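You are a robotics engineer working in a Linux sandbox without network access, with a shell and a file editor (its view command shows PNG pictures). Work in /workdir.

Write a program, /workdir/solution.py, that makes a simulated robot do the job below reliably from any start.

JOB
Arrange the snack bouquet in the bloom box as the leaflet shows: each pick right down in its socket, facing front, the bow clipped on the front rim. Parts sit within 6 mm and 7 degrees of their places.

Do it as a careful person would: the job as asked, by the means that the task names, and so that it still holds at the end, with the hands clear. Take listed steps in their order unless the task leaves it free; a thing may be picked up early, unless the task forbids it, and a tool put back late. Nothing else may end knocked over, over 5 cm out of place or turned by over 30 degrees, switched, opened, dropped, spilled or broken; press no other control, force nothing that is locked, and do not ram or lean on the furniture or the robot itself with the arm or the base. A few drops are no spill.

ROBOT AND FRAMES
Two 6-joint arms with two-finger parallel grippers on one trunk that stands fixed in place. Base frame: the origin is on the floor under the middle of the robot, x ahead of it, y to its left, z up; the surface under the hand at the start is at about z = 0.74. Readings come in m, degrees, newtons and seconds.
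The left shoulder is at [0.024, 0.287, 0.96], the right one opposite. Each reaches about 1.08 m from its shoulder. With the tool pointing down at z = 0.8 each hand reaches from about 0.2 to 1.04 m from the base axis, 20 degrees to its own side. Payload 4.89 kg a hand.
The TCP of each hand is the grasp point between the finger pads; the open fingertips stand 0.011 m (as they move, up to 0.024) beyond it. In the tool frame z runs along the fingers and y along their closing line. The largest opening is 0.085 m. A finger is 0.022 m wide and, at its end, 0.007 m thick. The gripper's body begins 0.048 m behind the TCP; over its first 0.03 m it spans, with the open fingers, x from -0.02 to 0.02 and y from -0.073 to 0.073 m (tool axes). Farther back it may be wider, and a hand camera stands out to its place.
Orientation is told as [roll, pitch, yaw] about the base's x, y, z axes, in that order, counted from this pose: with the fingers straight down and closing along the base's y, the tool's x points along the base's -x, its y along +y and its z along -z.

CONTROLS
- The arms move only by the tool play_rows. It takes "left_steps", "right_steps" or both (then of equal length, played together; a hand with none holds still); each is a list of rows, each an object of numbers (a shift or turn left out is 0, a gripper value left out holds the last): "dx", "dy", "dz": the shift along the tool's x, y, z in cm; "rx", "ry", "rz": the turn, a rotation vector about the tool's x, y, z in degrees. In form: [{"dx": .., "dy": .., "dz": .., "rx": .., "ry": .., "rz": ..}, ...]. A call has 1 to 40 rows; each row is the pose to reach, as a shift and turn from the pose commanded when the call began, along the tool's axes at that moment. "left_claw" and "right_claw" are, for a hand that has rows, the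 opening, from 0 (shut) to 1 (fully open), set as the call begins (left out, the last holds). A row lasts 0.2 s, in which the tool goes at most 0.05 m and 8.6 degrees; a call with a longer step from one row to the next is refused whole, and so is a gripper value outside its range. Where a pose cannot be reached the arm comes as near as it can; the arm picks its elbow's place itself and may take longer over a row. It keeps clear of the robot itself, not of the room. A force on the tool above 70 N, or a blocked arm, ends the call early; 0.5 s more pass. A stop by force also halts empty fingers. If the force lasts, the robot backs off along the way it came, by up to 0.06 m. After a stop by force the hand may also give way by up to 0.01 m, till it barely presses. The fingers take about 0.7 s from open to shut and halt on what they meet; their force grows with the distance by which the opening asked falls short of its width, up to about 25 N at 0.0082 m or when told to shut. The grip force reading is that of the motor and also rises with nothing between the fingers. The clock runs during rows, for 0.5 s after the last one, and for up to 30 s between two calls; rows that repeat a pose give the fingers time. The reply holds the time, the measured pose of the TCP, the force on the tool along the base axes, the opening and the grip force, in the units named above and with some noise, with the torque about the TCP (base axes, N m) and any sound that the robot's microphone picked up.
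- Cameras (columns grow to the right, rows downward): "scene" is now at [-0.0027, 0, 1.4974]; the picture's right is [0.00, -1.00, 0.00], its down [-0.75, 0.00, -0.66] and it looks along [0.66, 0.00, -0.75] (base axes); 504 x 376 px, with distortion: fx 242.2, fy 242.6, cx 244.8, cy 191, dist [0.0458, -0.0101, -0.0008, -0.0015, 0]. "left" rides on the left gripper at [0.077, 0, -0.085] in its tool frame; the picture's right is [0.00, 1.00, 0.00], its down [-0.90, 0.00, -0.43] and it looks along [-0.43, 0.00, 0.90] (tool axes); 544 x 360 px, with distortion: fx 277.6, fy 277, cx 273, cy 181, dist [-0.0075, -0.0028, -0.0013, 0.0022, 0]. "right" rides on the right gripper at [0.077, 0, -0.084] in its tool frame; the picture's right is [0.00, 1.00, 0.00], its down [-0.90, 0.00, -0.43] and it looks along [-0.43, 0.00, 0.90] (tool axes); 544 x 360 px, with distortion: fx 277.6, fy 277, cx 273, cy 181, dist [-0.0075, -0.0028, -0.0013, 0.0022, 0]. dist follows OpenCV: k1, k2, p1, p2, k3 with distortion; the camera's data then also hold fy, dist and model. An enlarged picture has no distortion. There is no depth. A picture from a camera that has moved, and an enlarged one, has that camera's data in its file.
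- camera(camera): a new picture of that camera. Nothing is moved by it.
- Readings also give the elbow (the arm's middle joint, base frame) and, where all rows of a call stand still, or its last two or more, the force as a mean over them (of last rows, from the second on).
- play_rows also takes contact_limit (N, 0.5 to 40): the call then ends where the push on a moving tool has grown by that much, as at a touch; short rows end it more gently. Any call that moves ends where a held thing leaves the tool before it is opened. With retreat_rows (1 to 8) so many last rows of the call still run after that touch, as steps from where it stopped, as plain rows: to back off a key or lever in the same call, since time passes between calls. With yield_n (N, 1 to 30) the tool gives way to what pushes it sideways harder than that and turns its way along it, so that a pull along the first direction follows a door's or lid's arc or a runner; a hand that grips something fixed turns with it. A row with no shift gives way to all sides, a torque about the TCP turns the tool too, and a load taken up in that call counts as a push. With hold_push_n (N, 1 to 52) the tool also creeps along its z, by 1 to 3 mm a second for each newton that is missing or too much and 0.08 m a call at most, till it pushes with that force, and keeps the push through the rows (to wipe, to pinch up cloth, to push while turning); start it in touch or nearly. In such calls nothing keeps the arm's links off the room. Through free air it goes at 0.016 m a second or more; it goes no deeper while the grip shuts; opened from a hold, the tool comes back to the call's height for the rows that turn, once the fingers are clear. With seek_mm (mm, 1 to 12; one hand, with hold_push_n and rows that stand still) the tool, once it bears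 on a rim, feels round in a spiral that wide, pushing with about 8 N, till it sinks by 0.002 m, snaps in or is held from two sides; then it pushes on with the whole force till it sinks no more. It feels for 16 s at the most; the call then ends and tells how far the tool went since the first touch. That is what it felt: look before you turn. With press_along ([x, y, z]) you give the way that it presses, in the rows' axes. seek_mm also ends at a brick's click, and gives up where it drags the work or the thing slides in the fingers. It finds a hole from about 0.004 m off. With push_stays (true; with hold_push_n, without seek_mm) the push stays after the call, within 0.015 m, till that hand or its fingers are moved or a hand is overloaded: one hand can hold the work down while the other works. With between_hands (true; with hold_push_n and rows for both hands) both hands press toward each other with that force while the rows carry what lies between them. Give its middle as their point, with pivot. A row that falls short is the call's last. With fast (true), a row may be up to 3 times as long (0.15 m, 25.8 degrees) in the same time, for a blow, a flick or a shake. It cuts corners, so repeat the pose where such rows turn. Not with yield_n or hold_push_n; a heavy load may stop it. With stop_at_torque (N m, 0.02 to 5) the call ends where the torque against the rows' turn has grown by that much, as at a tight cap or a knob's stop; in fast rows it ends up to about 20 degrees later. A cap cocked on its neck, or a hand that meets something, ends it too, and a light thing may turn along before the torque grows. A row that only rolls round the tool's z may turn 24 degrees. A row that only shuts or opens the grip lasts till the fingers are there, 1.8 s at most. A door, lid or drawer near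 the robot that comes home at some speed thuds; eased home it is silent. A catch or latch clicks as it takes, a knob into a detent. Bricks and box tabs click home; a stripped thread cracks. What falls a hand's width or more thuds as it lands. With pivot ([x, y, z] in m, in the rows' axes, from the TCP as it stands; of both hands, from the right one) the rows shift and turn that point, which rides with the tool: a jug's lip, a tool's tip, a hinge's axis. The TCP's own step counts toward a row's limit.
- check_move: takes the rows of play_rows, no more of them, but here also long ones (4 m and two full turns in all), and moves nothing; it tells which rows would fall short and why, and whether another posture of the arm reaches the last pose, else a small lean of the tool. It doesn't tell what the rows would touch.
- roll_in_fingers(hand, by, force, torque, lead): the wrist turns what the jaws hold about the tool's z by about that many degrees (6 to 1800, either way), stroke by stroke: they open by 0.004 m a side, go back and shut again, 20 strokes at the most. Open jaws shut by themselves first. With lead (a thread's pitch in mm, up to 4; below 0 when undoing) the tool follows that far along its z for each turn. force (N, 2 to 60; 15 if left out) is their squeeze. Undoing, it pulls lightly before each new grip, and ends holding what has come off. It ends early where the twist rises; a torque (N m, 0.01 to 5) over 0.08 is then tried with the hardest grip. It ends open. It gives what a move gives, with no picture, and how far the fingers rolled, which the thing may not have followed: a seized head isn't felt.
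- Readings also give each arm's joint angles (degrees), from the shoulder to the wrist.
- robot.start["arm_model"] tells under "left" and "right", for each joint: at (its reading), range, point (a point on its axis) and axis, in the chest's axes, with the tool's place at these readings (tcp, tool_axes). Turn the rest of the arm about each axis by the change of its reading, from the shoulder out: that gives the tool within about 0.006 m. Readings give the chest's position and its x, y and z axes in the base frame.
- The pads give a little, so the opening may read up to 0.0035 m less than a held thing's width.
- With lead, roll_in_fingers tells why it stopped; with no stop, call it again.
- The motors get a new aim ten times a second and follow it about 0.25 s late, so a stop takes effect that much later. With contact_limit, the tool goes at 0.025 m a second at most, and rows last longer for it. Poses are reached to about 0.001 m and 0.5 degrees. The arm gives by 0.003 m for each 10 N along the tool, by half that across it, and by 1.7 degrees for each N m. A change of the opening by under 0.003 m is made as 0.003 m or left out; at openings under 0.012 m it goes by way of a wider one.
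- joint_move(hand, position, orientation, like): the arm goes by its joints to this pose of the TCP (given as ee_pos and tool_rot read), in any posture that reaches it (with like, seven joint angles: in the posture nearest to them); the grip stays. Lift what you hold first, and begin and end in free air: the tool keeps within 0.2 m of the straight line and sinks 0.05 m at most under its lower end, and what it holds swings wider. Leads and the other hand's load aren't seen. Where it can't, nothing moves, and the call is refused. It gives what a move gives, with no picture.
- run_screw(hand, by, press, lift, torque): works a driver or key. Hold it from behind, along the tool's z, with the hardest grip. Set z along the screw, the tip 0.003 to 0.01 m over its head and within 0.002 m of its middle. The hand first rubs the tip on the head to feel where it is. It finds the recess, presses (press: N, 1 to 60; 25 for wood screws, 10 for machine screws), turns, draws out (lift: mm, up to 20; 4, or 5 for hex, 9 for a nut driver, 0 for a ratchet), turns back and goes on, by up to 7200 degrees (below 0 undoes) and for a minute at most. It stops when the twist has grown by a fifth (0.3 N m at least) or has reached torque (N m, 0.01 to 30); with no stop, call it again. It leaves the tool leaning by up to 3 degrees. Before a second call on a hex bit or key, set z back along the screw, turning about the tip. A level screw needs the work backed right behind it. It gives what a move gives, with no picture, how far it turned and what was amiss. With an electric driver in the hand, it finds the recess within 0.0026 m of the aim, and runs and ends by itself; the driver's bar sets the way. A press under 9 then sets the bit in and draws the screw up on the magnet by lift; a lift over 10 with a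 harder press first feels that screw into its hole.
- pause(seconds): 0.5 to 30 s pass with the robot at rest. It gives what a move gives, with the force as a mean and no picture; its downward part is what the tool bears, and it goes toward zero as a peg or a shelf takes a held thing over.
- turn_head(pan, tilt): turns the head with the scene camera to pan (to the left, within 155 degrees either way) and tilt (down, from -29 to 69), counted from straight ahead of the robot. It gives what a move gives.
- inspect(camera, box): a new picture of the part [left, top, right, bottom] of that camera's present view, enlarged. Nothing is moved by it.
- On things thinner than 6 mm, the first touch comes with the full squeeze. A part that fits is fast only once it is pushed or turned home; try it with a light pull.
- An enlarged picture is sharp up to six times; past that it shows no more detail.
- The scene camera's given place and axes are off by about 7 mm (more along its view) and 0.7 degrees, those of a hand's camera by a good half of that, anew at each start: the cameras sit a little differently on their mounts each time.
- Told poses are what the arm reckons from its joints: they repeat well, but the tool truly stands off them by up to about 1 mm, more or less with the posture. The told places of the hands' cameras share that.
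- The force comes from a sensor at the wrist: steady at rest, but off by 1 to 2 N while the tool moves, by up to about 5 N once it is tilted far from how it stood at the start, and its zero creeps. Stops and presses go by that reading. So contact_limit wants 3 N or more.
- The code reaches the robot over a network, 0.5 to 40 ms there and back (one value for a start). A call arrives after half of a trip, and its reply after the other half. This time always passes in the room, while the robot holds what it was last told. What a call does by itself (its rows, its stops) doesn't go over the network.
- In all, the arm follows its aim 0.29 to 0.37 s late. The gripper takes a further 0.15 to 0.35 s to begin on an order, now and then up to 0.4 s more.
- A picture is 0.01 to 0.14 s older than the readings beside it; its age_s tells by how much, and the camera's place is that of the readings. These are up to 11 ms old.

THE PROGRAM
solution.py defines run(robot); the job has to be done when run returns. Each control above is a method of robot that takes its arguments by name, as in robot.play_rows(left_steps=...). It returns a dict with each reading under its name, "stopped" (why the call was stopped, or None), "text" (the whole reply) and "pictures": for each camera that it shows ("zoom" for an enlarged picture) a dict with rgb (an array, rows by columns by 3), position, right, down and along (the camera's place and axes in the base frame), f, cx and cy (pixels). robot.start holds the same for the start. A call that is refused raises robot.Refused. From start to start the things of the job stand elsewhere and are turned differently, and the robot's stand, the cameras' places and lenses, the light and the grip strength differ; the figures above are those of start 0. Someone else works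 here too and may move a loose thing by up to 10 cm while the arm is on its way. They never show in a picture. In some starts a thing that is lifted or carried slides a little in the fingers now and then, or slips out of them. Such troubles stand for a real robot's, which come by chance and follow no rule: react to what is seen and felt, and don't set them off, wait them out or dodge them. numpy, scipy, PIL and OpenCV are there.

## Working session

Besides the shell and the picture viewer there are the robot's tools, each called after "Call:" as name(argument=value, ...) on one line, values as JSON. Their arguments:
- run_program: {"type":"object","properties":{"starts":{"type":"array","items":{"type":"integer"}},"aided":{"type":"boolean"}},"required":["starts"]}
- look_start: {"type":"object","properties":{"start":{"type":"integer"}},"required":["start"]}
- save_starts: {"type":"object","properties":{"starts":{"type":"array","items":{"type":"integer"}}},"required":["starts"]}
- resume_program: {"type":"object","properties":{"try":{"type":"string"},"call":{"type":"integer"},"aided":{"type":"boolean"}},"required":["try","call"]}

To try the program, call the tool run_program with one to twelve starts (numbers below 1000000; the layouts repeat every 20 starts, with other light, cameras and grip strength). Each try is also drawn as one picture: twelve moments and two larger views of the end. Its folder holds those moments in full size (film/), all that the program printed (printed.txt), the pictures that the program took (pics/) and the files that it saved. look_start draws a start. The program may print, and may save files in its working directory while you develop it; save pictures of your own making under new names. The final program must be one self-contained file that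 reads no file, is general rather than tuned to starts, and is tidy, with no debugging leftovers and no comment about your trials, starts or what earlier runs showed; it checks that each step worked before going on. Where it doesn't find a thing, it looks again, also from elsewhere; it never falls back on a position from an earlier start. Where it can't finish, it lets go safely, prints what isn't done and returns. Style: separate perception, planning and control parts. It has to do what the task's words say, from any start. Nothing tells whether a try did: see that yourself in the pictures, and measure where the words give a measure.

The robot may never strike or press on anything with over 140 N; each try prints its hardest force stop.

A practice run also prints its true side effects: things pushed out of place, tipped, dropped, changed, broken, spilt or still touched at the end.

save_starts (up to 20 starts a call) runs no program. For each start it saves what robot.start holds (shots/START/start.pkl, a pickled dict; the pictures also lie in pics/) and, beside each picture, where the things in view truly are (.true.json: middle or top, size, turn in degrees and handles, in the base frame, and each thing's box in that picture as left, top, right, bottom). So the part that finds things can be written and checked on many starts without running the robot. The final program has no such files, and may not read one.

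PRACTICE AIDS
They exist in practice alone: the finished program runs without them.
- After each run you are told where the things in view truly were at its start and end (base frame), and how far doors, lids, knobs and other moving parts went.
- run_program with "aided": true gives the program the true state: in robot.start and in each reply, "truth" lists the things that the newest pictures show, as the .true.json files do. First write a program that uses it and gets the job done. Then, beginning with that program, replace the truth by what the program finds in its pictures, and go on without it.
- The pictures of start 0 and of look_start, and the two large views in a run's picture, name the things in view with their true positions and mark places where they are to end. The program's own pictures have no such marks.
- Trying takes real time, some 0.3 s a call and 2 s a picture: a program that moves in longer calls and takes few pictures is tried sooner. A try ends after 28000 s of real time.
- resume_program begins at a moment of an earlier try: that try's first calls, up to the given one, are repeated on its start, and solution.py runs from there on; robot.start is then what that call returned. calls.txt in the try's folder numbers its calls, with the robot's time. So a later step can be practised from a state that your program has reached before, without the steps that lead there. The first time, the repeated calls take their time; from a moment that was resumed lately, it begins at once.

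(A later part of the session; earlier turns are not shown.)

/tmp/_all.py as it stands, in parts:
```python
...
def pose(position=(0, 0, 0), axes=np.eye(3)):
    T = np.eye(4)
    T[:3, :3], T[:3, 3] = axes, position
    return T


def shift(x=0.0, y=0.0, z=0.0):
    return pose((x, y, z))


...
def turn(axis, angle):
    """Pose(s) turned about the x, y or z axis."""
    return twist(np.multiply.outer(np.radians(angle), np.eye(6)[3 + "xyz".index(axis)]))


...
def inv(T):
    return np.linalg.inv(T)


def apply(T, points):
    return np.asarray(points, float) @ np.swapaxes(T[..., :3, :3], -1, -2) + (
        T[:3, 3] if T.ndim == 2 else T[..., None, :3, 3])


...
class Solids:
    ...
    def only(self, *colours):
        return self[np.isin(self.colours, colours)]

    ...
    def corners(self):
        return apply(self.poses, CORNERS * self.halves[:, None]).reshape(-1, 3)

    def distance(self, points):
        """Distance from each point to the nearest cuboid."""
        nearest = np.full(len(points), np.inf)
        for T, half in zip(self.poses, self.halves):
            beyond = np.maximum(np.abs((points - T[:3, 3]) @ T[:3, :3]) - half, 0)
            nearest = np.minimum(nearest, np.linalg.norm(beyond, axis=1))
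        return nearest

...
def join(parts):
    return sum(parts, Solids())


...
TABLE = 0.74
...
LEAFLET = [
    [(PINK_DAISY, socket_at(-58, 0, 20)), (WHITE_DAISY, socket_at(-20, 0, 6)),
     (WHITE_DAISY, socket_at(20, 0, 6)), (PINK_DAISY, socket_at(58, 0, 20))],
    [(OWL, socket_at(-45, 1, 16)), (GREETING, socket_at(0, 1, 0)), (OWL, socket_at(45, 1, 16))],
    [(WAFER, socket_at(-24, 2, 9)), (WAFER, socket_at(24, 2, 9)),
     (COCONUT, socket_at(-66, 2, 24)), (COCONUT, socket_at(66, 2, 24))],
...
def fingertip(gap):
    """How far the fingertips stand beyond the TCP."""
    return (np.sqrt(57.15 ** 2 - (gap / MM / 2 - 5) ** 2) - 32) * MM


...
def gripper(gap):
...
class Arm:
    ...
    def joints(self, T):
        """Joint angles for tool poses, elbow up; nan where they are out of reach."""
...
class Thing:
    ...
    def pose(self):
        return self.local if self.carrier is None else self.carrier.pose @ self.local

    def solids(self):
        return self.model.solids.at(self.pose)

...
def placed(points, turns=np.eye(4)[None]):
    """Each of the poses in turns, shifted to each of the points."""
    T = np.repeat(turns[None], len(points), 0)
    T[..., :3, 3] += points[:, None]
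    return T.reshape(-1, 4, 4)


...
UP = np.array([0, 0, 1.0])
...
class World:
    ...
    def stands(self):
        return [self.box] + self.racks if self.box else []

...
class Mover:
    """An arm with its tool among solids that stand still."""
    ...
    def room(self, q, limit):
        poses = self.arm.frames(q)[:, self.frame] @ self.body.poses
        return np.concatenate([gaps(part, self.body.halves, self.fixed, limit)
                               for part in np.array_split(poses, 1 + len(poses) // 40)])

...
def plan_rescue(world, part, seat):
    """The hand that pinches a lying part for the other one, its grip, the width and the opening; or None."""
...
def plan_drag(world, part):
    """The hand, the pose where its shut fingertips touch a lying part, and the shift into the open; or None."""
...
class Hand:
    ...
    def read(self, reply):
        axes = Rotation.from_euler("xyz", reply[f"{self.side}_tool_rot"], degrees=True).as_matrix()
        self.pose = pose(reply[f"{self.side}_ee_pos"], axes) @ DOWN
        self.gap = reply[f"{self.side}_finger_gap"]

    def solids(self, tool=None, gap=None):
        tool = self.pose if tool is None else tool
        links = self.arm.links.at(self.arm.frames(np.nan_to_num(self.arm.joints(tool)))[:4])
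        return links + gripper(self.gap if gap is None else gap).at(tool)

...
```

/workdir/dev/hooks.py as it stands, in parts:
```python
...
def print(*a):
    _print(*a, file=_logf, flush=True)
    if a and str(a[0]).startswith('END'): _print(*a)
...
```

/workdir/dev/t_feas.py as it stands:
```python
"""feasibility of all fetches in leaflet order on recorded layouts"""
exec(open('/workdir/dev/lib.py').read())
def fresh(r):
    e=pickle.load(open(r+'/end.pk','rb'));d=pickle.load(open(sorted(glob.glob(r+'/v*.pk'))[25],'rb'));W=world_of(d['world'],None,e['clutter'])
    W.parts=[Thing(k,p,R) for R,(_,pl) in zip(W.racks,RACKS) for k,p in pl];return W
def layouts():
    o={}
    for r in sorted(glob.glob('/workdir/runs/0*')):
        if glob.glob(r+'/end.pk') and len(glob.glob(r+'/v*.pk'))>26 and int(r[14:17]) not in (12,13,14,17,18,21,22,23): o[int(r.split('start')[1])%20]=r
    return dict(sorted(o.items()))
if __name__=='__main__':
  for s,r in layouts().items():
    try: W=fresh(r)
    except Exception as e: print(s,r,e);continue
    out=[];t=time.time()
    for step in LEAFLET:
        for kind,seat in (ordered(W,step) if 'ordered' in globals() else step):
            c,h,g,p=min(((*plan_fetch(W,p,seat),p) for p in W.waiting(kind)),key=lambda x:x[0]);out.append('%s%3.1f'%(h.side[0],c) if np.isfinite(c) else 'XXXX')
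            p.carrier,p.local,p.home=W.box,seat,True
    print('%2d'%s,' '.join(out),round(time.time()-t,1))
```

```bash
cd /workdir && sed -n 1,150p src/40_planning.py; cat dev/main_try.py; cat dev/hooks.py | head -80
```

```text
# ======================================================================================
# Planning
# ======================================================================================

UP = np.array([0, 0, 1.0])
TABLETOP = block((0, 1500), 1500, (640, 740))
TRUNK = block((-250, 130), 330, (700, 1100)) + block((-120, 70), 110, (1100, 1600))
LIFT = 0.048  # how far off a grasp begins
BEFORE_PRESS = np.array([0, -0.018, 0.022])  # how far off the press on the bow begins, in the box's frame
MOST_SKEW = 11  # of the bow in the fingers
DETOUR = 50  # the cost of having to lay a part down on its way and grip it anew
LEVERS = np.radians([0.8, 0.8, 0.7, 0.5, 0.5, 0.15])  # about how far a degree of each joint moves things


class Trouble(Exception):
    """A step could not be done as planned."""


class NoWay(Trouble):
    """No plan was found, and trying again from the same state will not find one."""


class World:
    """All that is known of the table."""

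    def __init__(self, hands):
        self.hands, self.box, self.racks, self.parts = hands, None, [], []
        self.clutter = block((450, 1500), 1500, (740, 1010))
        self.bare = []     # places on the table
        self.missing = []  # parts, at the places where they were last

    def other(self, hand):
        return self.hands[hand is self.hands[0]]

    def stands(self):
        return [self.box] + self.racks if self.box else []

    def load(self, carrier):
        return [part for part in self.parts if part.carrier is carrier]

    def waiting(self, kind):
        return [part for part in self.parts if part.model is kind and not part.home]

    def open_sockets(self):
        """The empty sockets of the box and the racks, as (stand, pose on it)."""
        sockets = [(self.box, seat) for seat in SOCKETS]
        sockets += [(rack, seat) for rack, (_, seats) in zip(self.racks, RACKS)
                    for kind, seat in seats if kind is not BOW]
        return [(stand, seat) for stand, seat in sockets
                if all(apart(seat, part.local)[0] > 0.017 for part in self.load(stand))]

    def cargo(self, carrier):
        """Solids of a carrier's load, in its own frame."""
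        return join(part.model.solids.at(part.local) for part in self.load(carrier))

    def things(self, *without):
        """Solids of the things and arms, but for those named and what these carry."""
        things = [thing for thing in self.stands() + self.parts if thing.carrier not in without]
        return join(each.solids() for each in things + self.hands if each not in without)

    def stands_at(self, part):
        """Those of the box and the racks that a part is in, or lies close to."""
        points = apply(part.pose, np.vstack([part.model.foot, part.model.head]))
        return [stand for stand in self.stands() if stand.solids().distance(points).min() < 0.015]

    def stray(self, hand, q):
        """How far each posture takes a hand's load from the middle of the work toward the table's edges."""
        far = np.zeros(len(q))
        for part in self.load(hand):
            places = [*self.bare, *(stand.pose[:3, 3] for stand in self.stands())]
            hull = cv2.convexHull(np.float32(places)[:, :2].copy())
            heads = apply(hand.arm.tool(q) @ part.local, part.model.head).mean(1)
            far += [max(-cv2.pointPolygonTest(hull, head[:2], True), 0) for head in heads]
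        return far

    def mover(self, hand, gap, *without, load=Solids(), other=None):
        """A hand's arm among the things on the table and the other arm, at rest unless its solids are given."""
        other = self.other(hand).solids(self.other(hand).home) if other is None else other
        fixed = self.things(*self.hands, *without) + other + self.clutter + TABLETOP + TRUNK
        return Mover(hand.arm, gripper(gap) + load, fixed)

    def carrier(self, hand):
        """The mover for a hand with what it holds, once the other arm is at rest."""
        return self.mover(hand, hand.gap, load=self.cargo(hand))

    def as_it_is(self, hand):
        """The mover for a hand with what it holds, with the other arm where it is now."""
        other = self.other(hand)
        return self.mover(hand, hand.gap, load=self.cargo(hand),
                          other=other.solids() + self.cargo(other).at(other.pose))


def travel(a, b):
    """About how far an arm moves between postures."""
    return np.linalg.norm((a - b) * LEVERS, axis=-1)


class Mover:
    """An arm with its tool among solids that stand still."""

    def __init__(self, arm, tool, fixed):
        self.arm, self.fixed = arm, fixed
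        self.body = CUFF + arm.links[1:] + tool
        self.frame = np.clip(np.arange(len(self.body)), 1, 4)

    def room(self, q, limit):
        poses = self.arm.frames(q)[:, self.frame] @ self.body.poses
        return np.concatenate([gaps(part, self.body.halves, self.fixed, limit)
                               for part in np.array_split(poses, 1 + len(poses) // 40)])

    def strain(self, tools, least, ample=0.02):
        """How awkward each series of tool poses is; inf if out of reach, or with less room than the least."""
        q = self.arm.joints(tools)
        fine = self.arm.allows(q).all(1)
        cost = np.full(len(tools), np.inf)
        if fine.any():
            q, tools = q[fine], tools[fine]
            room = self.room(q.reshape(-1, 6), ample).reshape(q.shape[:2]).min(1)
            awkward = 2 * (1 + tools[..., 2, 2]) + ramp(q[..., 2], 40, 14) ** 2 + ramp(np.abs(q[..., 5]), 150, 170) / 2
            cramped = 3 * (1 - room / ample) ** 2 + 5 * ramp(room, 0.0015, 0.0005) + 15 * ramp(room, 0.0005, -0.004)
            cost[fine] = np.where(room < np.broadcast_to(least, len(fine))[fine], np.inf, cramped + awkward.max(1))
        return cost

    def stopovers(self, start, goal, count):
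        """Postures to try between two tool poses: next to either of them, and anywhere between."""
        tools = []
        for T in (start, goal):
            ways = np.vstack([np.zeros(3), T[:3, 0], -T[:3, 0], T[:3, 1], -T[:3, 1], (-1, 0, 0)]) * (1, 1, 0)
            tools += [pose(way * far + UP * high) @ T
                      for way in ways for far in (0.05, 0.12) for high in (0.02, 0.1, 0.2)]
            tools += [T @ shift(z=-back) for back in (0.04, 0.1)] + [pose(UP * 0.28) @ T]
        q = self.arm.joints(np.array([start, goal]))
        blends = self.arm.tool(q[0] + RANDOM.uniform(-0.1, 1.1, (count, 6)) * (q[1] - q[0]))
        blends[:, :3, 3] += RANDOM.uniform((-0.2, -0.15, -0.03), (0.04, 0.15, 0.28), (count, 3))
        shaken = np.array([start, goal]) @ twist(
            RANDOM.normal(size=(count // 2, 2, 6)) * spread_of(0.025, 6) - np.eye(6)[2] * 0.05)
        q = self.arm.joints(np.concatenate([tools, blends, *shaken]))
        return q[self.arm.allows(q)]

    def route(self, start, goal, slope, count, trail, toll):
        """Postures from one tool pose to another. The room asked for grows with the distance from both."""
        ends = np.array([start, goal])
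        nodes = self.arm.joints(ends)
        if not np.isfinite(nodes).all():
            return None
        spare = self.room(nodes, 0.03)
        if spare[1] < -0.004:
            return None
def run(robot):
    t0 = time.process_time()
    try: _run(Spy(robot))
    except Exception: traceback.print_exc(file=_logf); _print('CRASH')
    _dump()
    print('END', [k.name for st in LEAFLET for k, _ in JOB.empty_seats(st)], 'cpu %.0f' % (time.process_time() - t0))


# ---------------- development hooks (not part of the final program) ----------------
import pickle, time, traceback, zlib
np.set_printoptions(precision=2, suppress=True, linewidth=170)
LOG = {'n': 0, 'truth': None, 'depth': 0, 't': 0, 'views': [], 'moves': []}
def _yaw(T): return np.degrees(np.arctan2(T[1, 0], T[0, 0]))
_logf = open('log.txt', 'w'); _print = print
def print(*a):
    _print(*a, file=_logf, flush=True)
    if a and str(a[0]).startswith('END'): _print(*a)
def _p(*a): print('%5.0f c%d' % (LOG['t'], LOG.get('calls', 0)), ' ' * LOG['depth'], *a)
class Spy:
    def __init__(s, r): s.r = r; s.start = r.start; LOG['truth'] = r.start.get('truth'); s.calls = 0
    def __getattr__(s, name):
        f = getattr(s.r, name)
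        if name == 'Refused': return f
        def g(**k):
            o = f(**k); s.calls += 1; LOG['calls'] = s.calls; LOG['t'] = o.get('time', LOG['t']); LOG['last'] = o
            if o.get('truth'): LOG['truth'] = o['truth']
            if o.get('stopped') and 'as much as was' not in o['stopped']: _p('STOP', o['stopped'][:250])
            for key in o:
                if 'sound' in key or 'heard' in key: _p('SOUND', o[key])
            return o
        return g
_view_init = View.__init__
def _vi(s, picture, camera, known, slack=0.4 * MM):
    _view_init(s, picture, camera, known, slack); LOG['n'] += 1; s.id = LOG['n']
    d = {k: v for k, v in picture.items() if k != 'rgb'}; d['png'] = cv2.imencode('.png', picture['rgb'])[1].tobytes()
    pickle.dump(dict(pic=d, cam=camera.name, mount=camera.mount, casts=list(camera.casts), known=(known.poses.astype('f4'), known.halves.astype('f4'), known.colours), slack=slack, truth=LOG['truth'], t=LOG['t'],
                     hands={h.side: (h.pose, h.gap) for h in JOB.hands}, world=_world()), open('v%03d.pk' % s.id, 'wb'))
View.__init__ = _vi
def _name(c): return None if c is None else c.side if isinstance(c, Hand) else c.model.name
def _world():
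    W = JOB.world
    return dict(things=[(t.model.name, t.local, _name(t.carrier), t.home, t.pinched) for t in [W.box] + W.racks + W.parts if t], bare=W.bare, missing=[(p.model.name, p.pose[:3, 3]) for p in W.missing])
def _short(x):
    if isinstance(x, (Thing,)): return x.model.name
    if isinstance(x, Model): return x.name
    if isinstance(x, Hand): return x.side
    if isinstance(x, list) and x and isinstance(x[0], View): return 'v%d-%d' % (x[0].id, x[-1].id)
    if isinstance(x, Fit): return 'Fit(%s %.1f sh %.2f n %d%s)' % (x.pose[:3, 3] * 1000, _yaw(x.pose), x.share, x.visible, ' mount %s' % (untwist(x.mount) * 1000) if abs(untwist(x.mount)).max() > 0 else '')
    if isinstance(x, np.ndarray) and x.shape == (4, 4): return '<%s %.0f>' % ((x[:3, 3] * 1000).round(0), _yaw(x))
    if isinstance(x, (float, np.floating)): return '%.3f' % x
    if isinstance(x, bool): return str(x)
    if isinstance(x, tuple): return '(' + ' '.join(filter(None, map(_short, x))) + ')'
    return ''
def _wrap(f, nest):
    def g(*a, **k):
        head = f.__name__ + ' ' + ' '.join(filter(None, (_short(x) for x in a if not isinstance(x, (np.ndarray, float, tuple)))))
        if nest: _p(head); LOG['depth'] += 1
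        t = time.process_time()
        try: r = f(*a, **k)
        except Exception as e:
            _p('EXC in', f.__name__, type(e).__name__, str(e)[:150])
            if not isinstance(e, Trouble) and not hasattr(e, 'seen'): e.seen = 1; traceback.print_exc(file=_logf)
            raise
        finally: LOG['depth'] -= nest
        if not nest: _p(head, '->', _short(r), '[%.0fs]' % (time.process_time() - t) if time.process_time() - t > 3 else '')
        return r
    g.__name__ = f.__name__
    return g
for _n in 'fit find_stand find_on_post find_on_rim find_bow find_loose find_standing find_held plan_rescue plan_drag plan_press presence'.split(): globals()[_n] = _wrap(globals()[_n], 0)
for _n in [n for n, f in vars(Job).items() if callable(f) and n not in ('__init__', 'move', 'rest', 'open_to', 'arms', 'nearest_hand', 'look_round', 'overview', 'locate', 'map_clutter', 'watch', 'grasp', 'search_for', 'spot', 'count', 'held', 'empty_seats', 'fetch', 'arrange', 'survey', 'attempt', 'hover', 'let_go', 'work_on', 'withdraw', 'push_in', 'clip_on', 'persist', 'complete', 'go_after', 'regain', 'make_way_for', 'find_way', 'take_stock', 'lift')]: setattr(Job, _n, _wrap(getattr(Job, _n), 1))
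_job_init = Job.__init__
def _ji(s, robot):
    global JOB
    JOB = s; _job_init(s, robot)
Job.__init__ = _ji
_route = Mover.route
def _r(s, a, b, slope, *more):
    t = time.process_time(); r = _route(s, a, b, slope, *more); t = time.process_time() - t
    if r is None or t > 2 or len(r) > 4: _p('route', None if r is None else len(r), slope, '%.1fs' % t, s.room(np.nan_to_num(s.arm.joints(np.array([a, b]))), .03) * 1000)
    return r
Mover.route = _r
def _dump():
    c = JOB.world.clutter; pickle.dump(dict(world=_world(), clutter=(c.poses, c.halves), mounts={h.side: h.eye.mount for h in JOB.hands}), open('end.pk', 'wb'))
_feel = Hand.feel
def _f(s, tool, step, force=TOUCH):
    r = _feel(s, tool, step, force)
```

```bash
cd /workdir && head -c 600 runs/048_start146/calls.txt; echo; echo ...; for d in runs/0{35,36,41,48,52,55}_*; do grep -H -i -E "force| N\b" $d/printed.txt | cut -c1-220; done | head -30; cat dev/calls.py
```

```text
1 4.0 s play_rows
2 7.7 s play_rows
3 8.7 s turn_head
4 8.8 s inspect
5 11.9 s turn_head
6 11.9 s inspect
7 16.4 s play_rows
8 16.4 s inspect
9 17.9 s play_rows
10 18.0 s inspect
11 19.7 s play_rows
12 19.8 s inspect
13 24.6 s play_rows
14 30.1 s play_rows
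15 30.1 s inspect
16 31.6 s play_rows
17 31.7 s inspect
18 33.4 s play_rows
19 33.4 s inspect
20 39.6 s play_rows
21 42.7 s play_rows
22 45.2 s play_rows
23 49.9 s play_rows
24 49.9 s inspect
25 52.9 s play_rows
26 52.9 s inspect
27 55.0 s play_rows
28 55.1 s inspect
29 58.8 s play_rows
30 58.8 s inspect
31 61.8 s play_rows
32 61.8 s inspect
...
runs/041_start142/printed.txt:Trouble: stopped in row 29 (left hand): the force on the tool passed its limit at 70 N (the readings are from after the stop); the commanded pose is now the measured one.
runs/048_start146/printed.txt:Trouble: stopped in row 4 (left hand): the force on the tool passed its limit at 118 N (the readings are from after the stop); the commanded pose is now the measured one.
runs/052_start159/printed.txt:Trouble: stopped in row 5 (left hand): the force on the tool passed its limit at 70 N (the readings are from after the stop); the commanded pose is now the measured one.
runs/055_start174/printed.txt:Trouble: stopped in row 1 (left hand): the force on the tool passed its limit at 70 N (the readings are from after the stop); the commanded pose is now the measured one.
import sys,glob
d=glob.glob('/workdir/runs/'+sys.argv[1]+'*')[0]
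L=[l.split() for l in open(d+'/calls.txt')]
for a,b in zip(sys.argv[2::2],sys.argv[3::2]):
    print(a,':',' '.join('%s%.1f'%({'play_rows':'r','pause':'P','inspect':'I','turn_head':'H'}[L[k][3]],float(L[k][1])-float(L[k-1][1])) for k in range(int(a)-1,int(b))))
```

```bash
cd /workdir && diff dev/src_run048/50_control.py dev/src_run052/50_control.py | head -120; diff dev/src_run048/40_planning.py dev/src_run052/40_planning.py | head -60; ls runs | grep -E "^0(49|56)"; cat runs/049*146/printed.txt | cut -c1-250 | head -40; cat runs/056*/printed.txt | cut -c1-200 | head -40
```

```text
115,118c115,117
<     def is_caught(self, free):
<         """Whether what is held resists a light pull; free is the force on it in free air."""
<         slack = 0
<         while slack < 4:
---
>     def is_caught(self, free, top):
>         """Whether what is held resists a light pull on its way up to a height; free is the force on it in free air."""
>         for _ in range(20):
120,122c119,120
<             if push < -1.5:
<                 return True
<             slack += 1 if push < 1 else 0.3
---
>             if push < -1.5 or self.pose[2, 3] > top:
>                 break
124c122
<         return False
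---
>         return push < -1.5
341a340,341
>         if stand.misses >= TRIES:
>             raise NoWay(f"the {stand.model.name} is not to be found")
350,351c350,353
<         self.locate(stand, self.look_round(hand, stand.solids().corners(), 0.06, Solids(), 3,
<                                            (15, 30), (0.42, 0.5)), 0.1)
---
>         views = self.look_round(hand, stand.solids().corners(), 0.06, Solids(), 3, (15, 30), (0.42, 0.5))
>         stand.misses += 1
>         self.locate(stand, views, 0.1)
>         stand.misses = 0
368c370
<         """Look for a missing part, where it was last and then all over the table."""
---
>         """Look for a missing part: where it was last, all over the table, and in the end once more in the sockets."""
371c373
<         last.append(world.box.pose[:3, 3] + 0.04 * UP)
---
>         first = last + [world.box.pose[:3, 3] + 0.04 * UP]
373c375
<         for place in last + sorted(others, key=lambda other: np.linalg.norm(other - last[0])):
---
>         for place in first + sorted(others, key=lambda other: np.linalg.norm(other - first[0])):
382c384,385
<         print(f"The {kind.name} is nowhere to be seen.")
---
>         if not any(self.look_in_sockets(kind, place, 5, 0.55) for place in last):
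>             print(f"The {kind.name} is nowhere to be seen.")
384,385c387,388
<     def recover(self, kind, tip):
<         """Find a part that has got away; a pick may have fallen into a socket, and stand there."""
---
>     def look_in_sockets(self, kind, tip, sides, least):
>         """Whether a missing pick has fallen into a socket near where its tip was, and is seen standing there."""
389,396c392,399
<         if near:
<             points, screen = np.vstack([signs_of(part) for part in near]), world.things(*self.hands)
<             views = self.look_round(self.nearest_hand(tip), points, 0.025, Solids(), 3, (35, 50), (0.3, 0.36), screen)
<             found = find_standing(views, kind, np.array([part.pose for part in near]), screen)
<             if found is not None:
<                 self.regain(kind, found).pass_to(min(near, key=lambda part: apart(part.pose, found)[0]).carrier)
<                 return
<         self.hunt(kind)
---
>         if not near:
>             return False
>         points, screen = np.vstack([signs_of(part) for part in near]), world.things(*self.hands)
>         views = self.look_round(self.nearest_hand(tip), points, 0.025, Solids(), sides, (35, 50), (0.3, 0.36), screen)
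>         found = find_standing(views, kind, np.array([part.pose for part in near]), screen, least)
>         if found is not None:
>             self.regain(kind, found).pass_to(min(near, key=lambda part: apart(part.pose, found)[0]).carrier)
>         return found is not None
466c469,470
<             self.recover(part.model, part.pose[:3, 3])
---
>             if not self.look_in_sockets(part.model, part.pose[:3, 3], 3, 0.7):
>                 self.hunt(part.model)
471c475
<         """From a little way off, close the fingers on a part; at its very end they may touch what it lies on."""
---
>         """From a little way off, close the fingers on a part; if they touch what it lies on, they first get clear."""
477c481
<             hand.line(hand.pose @ shift(z=fingertip(hand.gap) - fingertip(width)))
---
>             hand.line(hand.pose @ shift(z=fingertip(hand.gap) - fingertip(width) - MM))
623,625c627,629
<         free = hand.force()
<         hand.feel(tool(part.model.way_in[2][2, 3]), MM, FIRM)
<         return hand.is_caught(free)
---
>         free, (_, over, halfway) = hand.force(), part.model.way_in
>         hand.feel(tool(halfway[2, 3]), MM, FIRM)
>         return hand.is_caught(free, tool(over[2, 3] - 2 * MM)[2, 3])
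709c713,714
<         hand.feel(tool, 2 * MM)
---
>         if hand.feel(tool, 2 * MM):
>             hand.line(pose(UP * MM) @ hand.pose)
816c821
<                 if self.empty_seats(step):
---
>                 if self.empty_seats(step) and all(stand.misses < TRIES for stand in self.world.stands()):
823a829,831
>         for stand in self.world.stands():
>             if stand.doubted:
>                 print(f"Not done: the {stand.model.name} has not been found again, and may have been upset.")
049_start146
056_start174
free [-0.8 -0.2  0.5] 0.0152
back 0
    [0.6089, -0.3216, 0.7777] [-0.7, -0.5, 2.1] 0.0152 0.0 stopped in row 26 (left hand): the force on the tool changed by as much as was asked; the commanded pose now lies on the row's line, as far along as the tool got
    [0.609, -0.3216, 0.7777] [-0.8, -0.4, 1.7] 0.0152 0.0 None
  rest [-0.9 -0.5  1.6]
    [0.609, -0.3216, 0.7777] [-0.9, -0.6, 1.6] 0.0035 40.7 None
  rest [-0.7 -0.4  1.5]
    [0.609, -0.3216, 0.7778] [-0.8, -0.5, 1.4] 0.0148 0.0 None
    [0.6087, -0.3211, 0.8228] [-1.0, -0.9, -0.5] 0.0148 0.0 None
back 0
    [0.6093, -0.3218, 0.7776] [-0.6, -0.7, 0.4] 0.0148 0.2 stopped in row 26 (left hand): the force on the tool changed by as much as was asked; the commanded pose now lies on the row's line, as far along as the tool got
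    [0.6094, -0.3218, 0.7777] [-0.6, -0.7, 0.3] 0.0148 0.1 None
  rest [-0.4 -0.8  0.2]
    [0.6093, -0.322, 0.7788] [-1.5, -0.9, 3.2] 0.0 35.9 None
  rest [-1.4 -1.   3.3]
    [0.6093, -0.3218, 0.7779] [-1.3, -1.1, 0.6] 0.0148 0.2 None
    [0.6088, -0.321, 0.8228] [-0.8, -0.6, -0.2] 0.0148 0.0 None
back 0
    [0.6092, -0.3217, 0.7774] [-0.6, -0.3, 1.3] 0.0148 0.0 stopped in row 26 (left hand): the force on the tool changed by as much as was asked; the commanded pose now lies on the row's line, as far along as the tool got
    [0.6093, -0.3217, 0.7775] [-0.6, -0.2, 0.8] 0.0148 0.0 None
  rest [-0.6 -0.2  0.6]
    [0.6092, -0.3217, 0.7776] [-0.6, -0.7, 0.8] 0.0039 40.6 None
  rest [-0.5 -0.7  0.7]
    [0.6091, -0.3217, 0.7775] [-1.1, -0.7, 0.6] 0.0148 0.0 stopped in row 1 (left hand): the force on the tool passed its limit at 70 N (the readings are from after the stop); the commanded pose is now the measured one
Traceback (most recent call last):
  File "solution.py", line 2269, in run
    hand.fingers(gap)
    ~~~~~~~~~~~~^^^^^
  File "solution.py", line 1482, in fingers
    self.play(np.repeat(self.pose[None], 3, 0), **{f"{self.side}_claw": min(gap / FULL_GAP, 1.0)})
    ~~~~~~~~~^^^^^^^^^^^^^^^^^^^^^^^^^^^^^^^^^^^^^^^^^^^^^^^^^^^^^^^^^^^^^^^^^^^^^^^^^^^^^^^^^^^^^
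  File "solution.py", line 1478, in play
    raise Trouble(why) if "left the tool" in why else Bump(why)
<run_path>.Bump: stopped in row 1 (left hand): the force on the tool passed its limit at 70 N (the readings are from after the stop); the commanded pose is now the measured one
start None [[0.5295, 0.3821, 0.7768], [-0.1, -0.3, 110.3], [-11.7, 21.1, 0.0, 128.4, 149.5, 90.4, 98.6], [-0.3, 0.4, 1.0], 0.052, 0.0]
time: 1478.9
left_ee_pos: [0.5295, 0.3821, 0.7768]
left_tool_rot: [-0.1, -0.3, 110.3]
left_contact_force: [-0.3, 0.4, 1.0]
left_ft_torque: [-0.06, -0.01, -0.03]
left_finger_gap: 0.052
left_finger_force: 0.0
left_joint angles: [-11.7, 21.1, 0.0, 128.4, 149.5, 90.4, 98.6]
left_elbow: [0.2111, 0.4439, 1.3569]
right_ee_pos: [0.4004, -0.6203, 1.1182]
right_tool_rot: [0.3, -0.4, -0.1]
right_contact_force: [0.5, 0.3, -1.3]
right_ft_torque: [-0.04, 0.08, 0.02]
right_finger_gap: 0.0281
right_finger_force
pause None [[0.5294, 0.3821, 0.7768], [-0.1, -0.3, 110.3], [-11.7, 21.1, 0.0, 128.4, 149.5, 90.4, 98.6], [-0.3, 0.2, 0.9], 0.052, 0.0]
close 0.048 None [[0.5294, 0.3821, 0.7768], [-0.1, -0.3, 110.3], [-11.7, 21.1, 0.0, 128.4, 149.5, 90.4, 98.6], [-0.2, 0.4, 0.9], 0.0488, 0.0]
close 0.045 None [[0.5294, 0.3821, 0.7768], [-0.1, -0.3, 110.3], [-11.7, 21.1, 0.0, 128.4, 149.5, 90.4, 98.6], [-0.1, 0.5, 1.0], 0.0448, 0.0]
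close 0.041 None [[0.5294, 0.3821, 0.7768], [-0.1, -0.3, 110.3], [-11.7, 21.1, 0.0, 128.4, 149.5, 90.4, 98.6], [-0.7, 0.5, 0.8], 0.0419, 0.2]
close 0.038 None [[0.5294, 0.3821, 0.7768], [-0.1, -0.3, 110.3], [-11.7, 21.1, 0.0, 128.4, 149.5, 90.4, 98.6], [-0.3, 0.5, 1.1], 0.038, 0.1]
close 0.034 None [[0.5294, 0.3821, 0.7768], [-0.1, -0.3, 110.3], [-11.7, 21.1, 0.0, 128.4, 149.5, 90.4, 98.6], [-0.4, 0.3, 0.8], 0.0347, 0.1]
close 0.031 None [[0.5294, 0.3825, 0.7774], [-0.1, -0.4, 110.3], [-11.7, 21.0, 0.0, 128.4, 149.5, 90.4, 98.6], [-0.8, 0.7, 2.4], 0.0311, 0.4]
close 0.027 None [[0.5295, 0.3824, 0.7778], [0.0, 0.0, 110.3], [-11.9, 20.9, 0.0, 128.4, 149.4, 90.0, 98.4], [-1.2, 1.1, 3.6], 0.0272, 0.0]
close 0.024 None [[0.5296, 0.3817, 0.7779], [0.0, -0.1, 110.4], [-11.9, 20.9, 0.0, 128.4, 149.3, 90.1, 98.5], [-0.6, 1.1, 3.5], 0.0239, 0.0]
close 0.020 None [[0.5296, 0.3817, 0.7781], [-0.1, -0.1, 110.4], [-11.8, 20.9, 0.0, 128.4, 149.3, 90.1, 98.5], [-0.2, 1.0, 4.1], 0.02, 0.0]
Traceback (most recent call last):
  File "solution.py", line 16, in run
    raise RuntimeError("probe only")
RuntimeError: probe only
```

```bash
cd /workdir && cat dev/main_loose.py; sed -n 78,120p dev/hooks.py; cat dev/ed.py; ls runs | grep -E "^0(1[6-9]|2[0-3])" | tr '\n' ' '
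```

```text
def run(robot):
    job = Job(Spy(robot)); t0 = time.process_time(); W = job.world
    try:
        job.survey(); _dump()
        racked = W.racked; W.racked = lambda kind: racked(kind) if kind is BOW else []
        for kind in [p.model for p in W.load(None)] + [k for k, _ in W.missing] + [BOW]:
            job.place(*[e for e in job.empty_seats(LEAFLET) if e[0] is kind][0]); _dump()
        for h in job.hands: job.rest(h)
        job.audit()
    except Exception: traceback.print_exc(file=_logf)
    _dump()
    print('END', [p.model.name for p in W.load(W.box)], 'cpu', time.process_time() - t0)
_feel = Hand.feel
def _f(s, tool, step, force=TOUCH):
    r = _feel(s, tool, step, force)
    if r: _p('touch, left', untwist(inv(s.pose) @ tool)[:3] * 1000, 'F', LOG['last'][s.side + '_contact_force'], 'gap', s.gap)
    return r
Hand.feel = _f
_fingers = Hand.fingers
def _fi(s, gap):
    _fingers(s, gap)
    if gap == 0: _p('closed', s.side, s.gap * 1000, LOG['last'][s.side + '_finger_force'], LOG['last'][s.side + '_contact_force'])
Hand.fingers = _fi
_gauge = Job.gauge
def _g(s, hand, part):
    before = part.local; _gauge(s, hand, part); d = untwist(inv(before) @ part.local)
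    _p('gauge moved', d[:3] * 1000, np.degrees(d[3:]), 'gap', hand.gap * 1000)
Job.gauge = _g
_force = Hand.force
def _fo(s):
    r = _force(s); _p('force', r); return r
Hand.force = _fo
_survey = Job.survey
def _s(s): _survey(s); _dump()
Job.survey = _s
_run = run
G,M,P,L,C=['/workdir/src/%s.py'%n for n in('10_geometry','20_models','30_perception','40_planning','50_control')]
H='/workdir/dev/hooks.py'
def sub(f,a,b):
    s=open(f).read();assert s.count(a)==1,(f,s.count(a),a);open(f,'w').write(s.replace(a,b))
def swap(f,start,end,new):
    s=open(f).read();a=s.index(start);b=s.index(end,a+1) if end else len(s);open(f,'w').write(s[:a]+new+s[b:])
016_start0 016_start11 016_start12 016_start14 016_start16 016_start2 016_start3 016_start9 017_start9 018_start9 019_start2 020_start20 020_start21 020_start22 020_start23 020_start27 020_start29 020_start31 020_start34 020_start36 020_start5 021_start5 022_start36 023_start36 
```

```bash
cd /workdir && cat > dev/t_edge.py <<'EOF'
"""pinch plans for picks lying beside a rack: how deep the fingers get before they touch"""
exec(open('/workdir/dev/t_feas.py').read().split("if __name__")[0])
def lying(kind,face,heading,xy):
    best=None;c=kind.solids.corners();com=kind.head.mean(0)*0.85
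    for a in np.arange(-25,25.1,.5):
        T=turn('x',face*90+a);p=apply(T,c);h=apply(T,com[None])[0,2]-p[:,2].min()
        if best is None or h<best[0]-1e-6:best=h,shift(z=-p[:,2].min())@T
    return shift(*xy,TABLE)@turn('z',heading)@best[1]
def cases(n):
    rng=np.random.default_rng(3);L=layouts();out=[]
    while len(out)<n:
        s=list(L)[rng.integers(len(L))]
        try:W=fresh(L[s])
        except Exception: continue
        for _ in range(200):
            part=W.parts[rng.integers(1,len(W.parts))];R=part.carrier
            T=lying(part.model,rng.choice((-1,1)),rng.uniform(0,360),part.pose[:2,3]+rng.uniform(-.12,.12,2))
            P=apply(T,np.vstack([part.model.solids.corners(),part.model.foot,part.model.head]))
            d=(join(x.solids() for x in W.stands())+W.clutter).distance(P).min()
            if 0.0005<d<0.006: break
        else: continue
        part.carrier=None;part.local=T;out.append((s,W,part))
    return out
def stop(W,hand,part,grip,gap):
    """mm short of the goal at which the open fingers meet a rack"""
    wood=join(r.solids().only('wood') for r in W.racks);z=np.arange(0,.008,.00025)
    q=hand.arm.joints(part.pose@grip@placed(np.outer(-z,UP)));r=Mover(hand.arm,gripper(gap),wood).room(q,.01)
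    return z[np.argmax(r>=0)]*1000
if __name__=='__main__':
  for s,W,part in cases(int(sys.argv[1])):
    t=time.time();seat=[x for st in LEAFLET for k,x in st if k is part.model][0]
    r=plan_rescue(W,part,seat);msg='none'
    if r:
        h,g,w,o=r;tip=(part.pose@g@shift(z=fingertip(w)))
        msg='%s w%.0f o%.0f along%.0f tipz%.1f lean%.0f rackstop %.1f'%(h.side[0],w*1e3,o*1e3,(inv(part.pose)@tip)[2,3]*1e3,(tip[2,3]-TABLE)*1e3,np.degrees(np.arccos(-tip[2,2])),max(stop(W,h,part,g,o),stop(W,h,part,g,w)))
    d=plan_drag(W,part)
    print('%2d %-11s %s'%(s,part.model.name,'down' if part.pose[2,1]>0 else 'up  '),msg,'| drag',None if d is None else (d[2][:2]*1e3).round(),'%.0fs'%(time.time()-t),flush=True)
EOF
timeout 500 python3 dev/t_edge.py 40 > /tmp/edge0.txt; cat /tmp/edge0.txt
```

```text
16 coconut     down l w38 o52 along77 tipz-1.5 leannan rackstop 0.0 | drag [-40. -69.] 3s
 7 white daisy up   l w8 o22 along26 tipz-0.5 lean15 rackstop 0.0 | drag [-69.  40.] 3s
16 white daisy up   l w8 o22 along20 tipz-0.5 lean15 rackstop 0.0 | drag [-39.  22.] 2s
13 money       up   none | drag [57. 57.] 2s
 3 white daisy down l w8 o22 along26 tipz4.5 lean15 rackstop 0.0 | drag [-77.  21.] 3s
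14 pink daisy  up   l w8 o22 along26 tipz-2.5 lean0 rackstop 0.0 | drag [-77.  21.] 2s
13 coconut     down l w8 o22 along20 tipz2.5 leannan rackstop 3.3 | drag [-40. -69.] 3s
10 owl         up   r w8 o22 along32 tipz-2.5 leannan rackstop 0.0 | drag [ 0. 80.] 2s
 1 owl         up   r w8 o22 along32 tipz-2.5 leannan rackstop 0.0 | drag [10. 17.] 2s
12 owl         down r w8 o22 along26 tipz0.5 lean15 rackstop 0.0 | drag [23. 39.] 2s
16 greeting    down l w8 o22 along50 tipz-3.5 lean0 rackstop 0.0 | drag [ 0. 45.] 3s
10 money       down l w8 o22 along68 tipz0.5 lean15 rackstop 0.0 | drag [-57.  57.] 2s
 0 owl         down none | drag None 1s
 2 wafer       up   l w8 o22 along32 tipz0.5 lean17 rackstop 0.0 | drag [-43.  12.] 2s
 8 white daisy up   r w8 o22 along32 tipz-2.5 lean0 rackstop 0.0 | drag [-77. -21.] 2s
 4 greeting    up   none | drag [69. 40.] 1s
12 wafer       up   l w64 o78 along88 tipz1.0 lean1 rackstop 0.0 | drag [-80.   0.] 2s
 1 greeting    down r w8 o22 along44 tipz-3.5 lean0 rackstop 0.0 | drag [-80.   0.] 3s
12 owl         up   r w8 o22 along32 tipz-2.5 lean0 rackstop 0.0 | drag [39. 22.] 3s
 0 pink daisy  down r w8 o22 along38 tipz6.5 leannan rackstop 0.0 | drag [-40. -69.] 2s
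 7 pink daisy  up   none | drag [-69. -40.] 2s
 8 pink daisy  up   none | drag [-80.   0.] 2s
15 owl         down r w8 o22 along32 tipz-3.5 lean0 rackstop 0.0 | drag [-69.  40.] 3s
11 pink daisy  down none | drag [-43.  12.] 2s
 3 owl         up   r w8 o22 along32 tipz-2.5 lean0 rackstop 0.0 | drag [-69.  40.] 2s
 0 owl         up   none | drag None 1s
 3 pink daisy  down r w8 o22 along26 tipz4.5 lean15 rackstop 0.0 | drag [-40.  69.] 2s
 7 white daisy up   r w8 o22 along26 tipz-0.5 lean15 rackstop 0.0 | drag [-22.  39.] 2s
 8 money       down l w8 o22 along56 tipz-3.5 leannan rackstop 0.0 | drag [-69.  40.] 2s
14 white daisy up   l w8 o22 along32 tipz-2.5 lean0 rackstop 0.0 | drag [-21.  77.] 2s
 0 white daisy down l w8 o22 along32 tipz4.5 lean15 rackstop 0.0 | drag [ 0. 45.] 3s
19 pink daisy  up   l w8 o22 along20 tipz-2.5 lean0 rackstop 0.0 | drag [-80.   0.] 3s
17 money       up   l w8 o22 along32 tipz-0.5 lean15 rackstop 0.0 | drag [-39.  22.] 1s
17 greeting    up   none | drag [-12. -43.] 1s
 8 white daisy down r w8 o22 along38 tipz4.5 leannan rackstop 0.0 | drag [23. 39.] 3s
13 white daisy up   l w8 o22 along20 tipz-2.5 lean0 rackstop 0.0 | drag [-69. -40.] 2s
19 owl         down l w8 o22 along38 tipz-3.5 lean0 rackstop 0.0 | drag [-69.  40.] 3s
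10 white daisy down l w8 o22 along26 tipz4.5 lean15 rackstop 0.0 | drag [-57.  57.] 3s
 2 white daisy up   r w8 o22 along32 tipz-2.5 lean0 rackstop 0.0 | drag [-69.  40.] 2s
11 coconut     down l w38 o52 along91 tipz-1.5 lean0 rackstop 0.0 | drag [-69. -40.] 3s/workdir/dev/t_edge.py:35: RuntimeWarning: invalid value encountered in arccos
  msg='%s w%.0f o%.0f along%.0f tipz%.1f lean%.0f rackstop %.1f'%(h.side[0],w*1e3,o*1e3,(inv(part.pose)@tip)[2,3]*1e3,(tip[2,3]-TABLE)*1e3,np.degrees(np.arccos(-tip[2,2])),max(stop(W,h,part,g,o),stop(W,h,part,g,w)))
```

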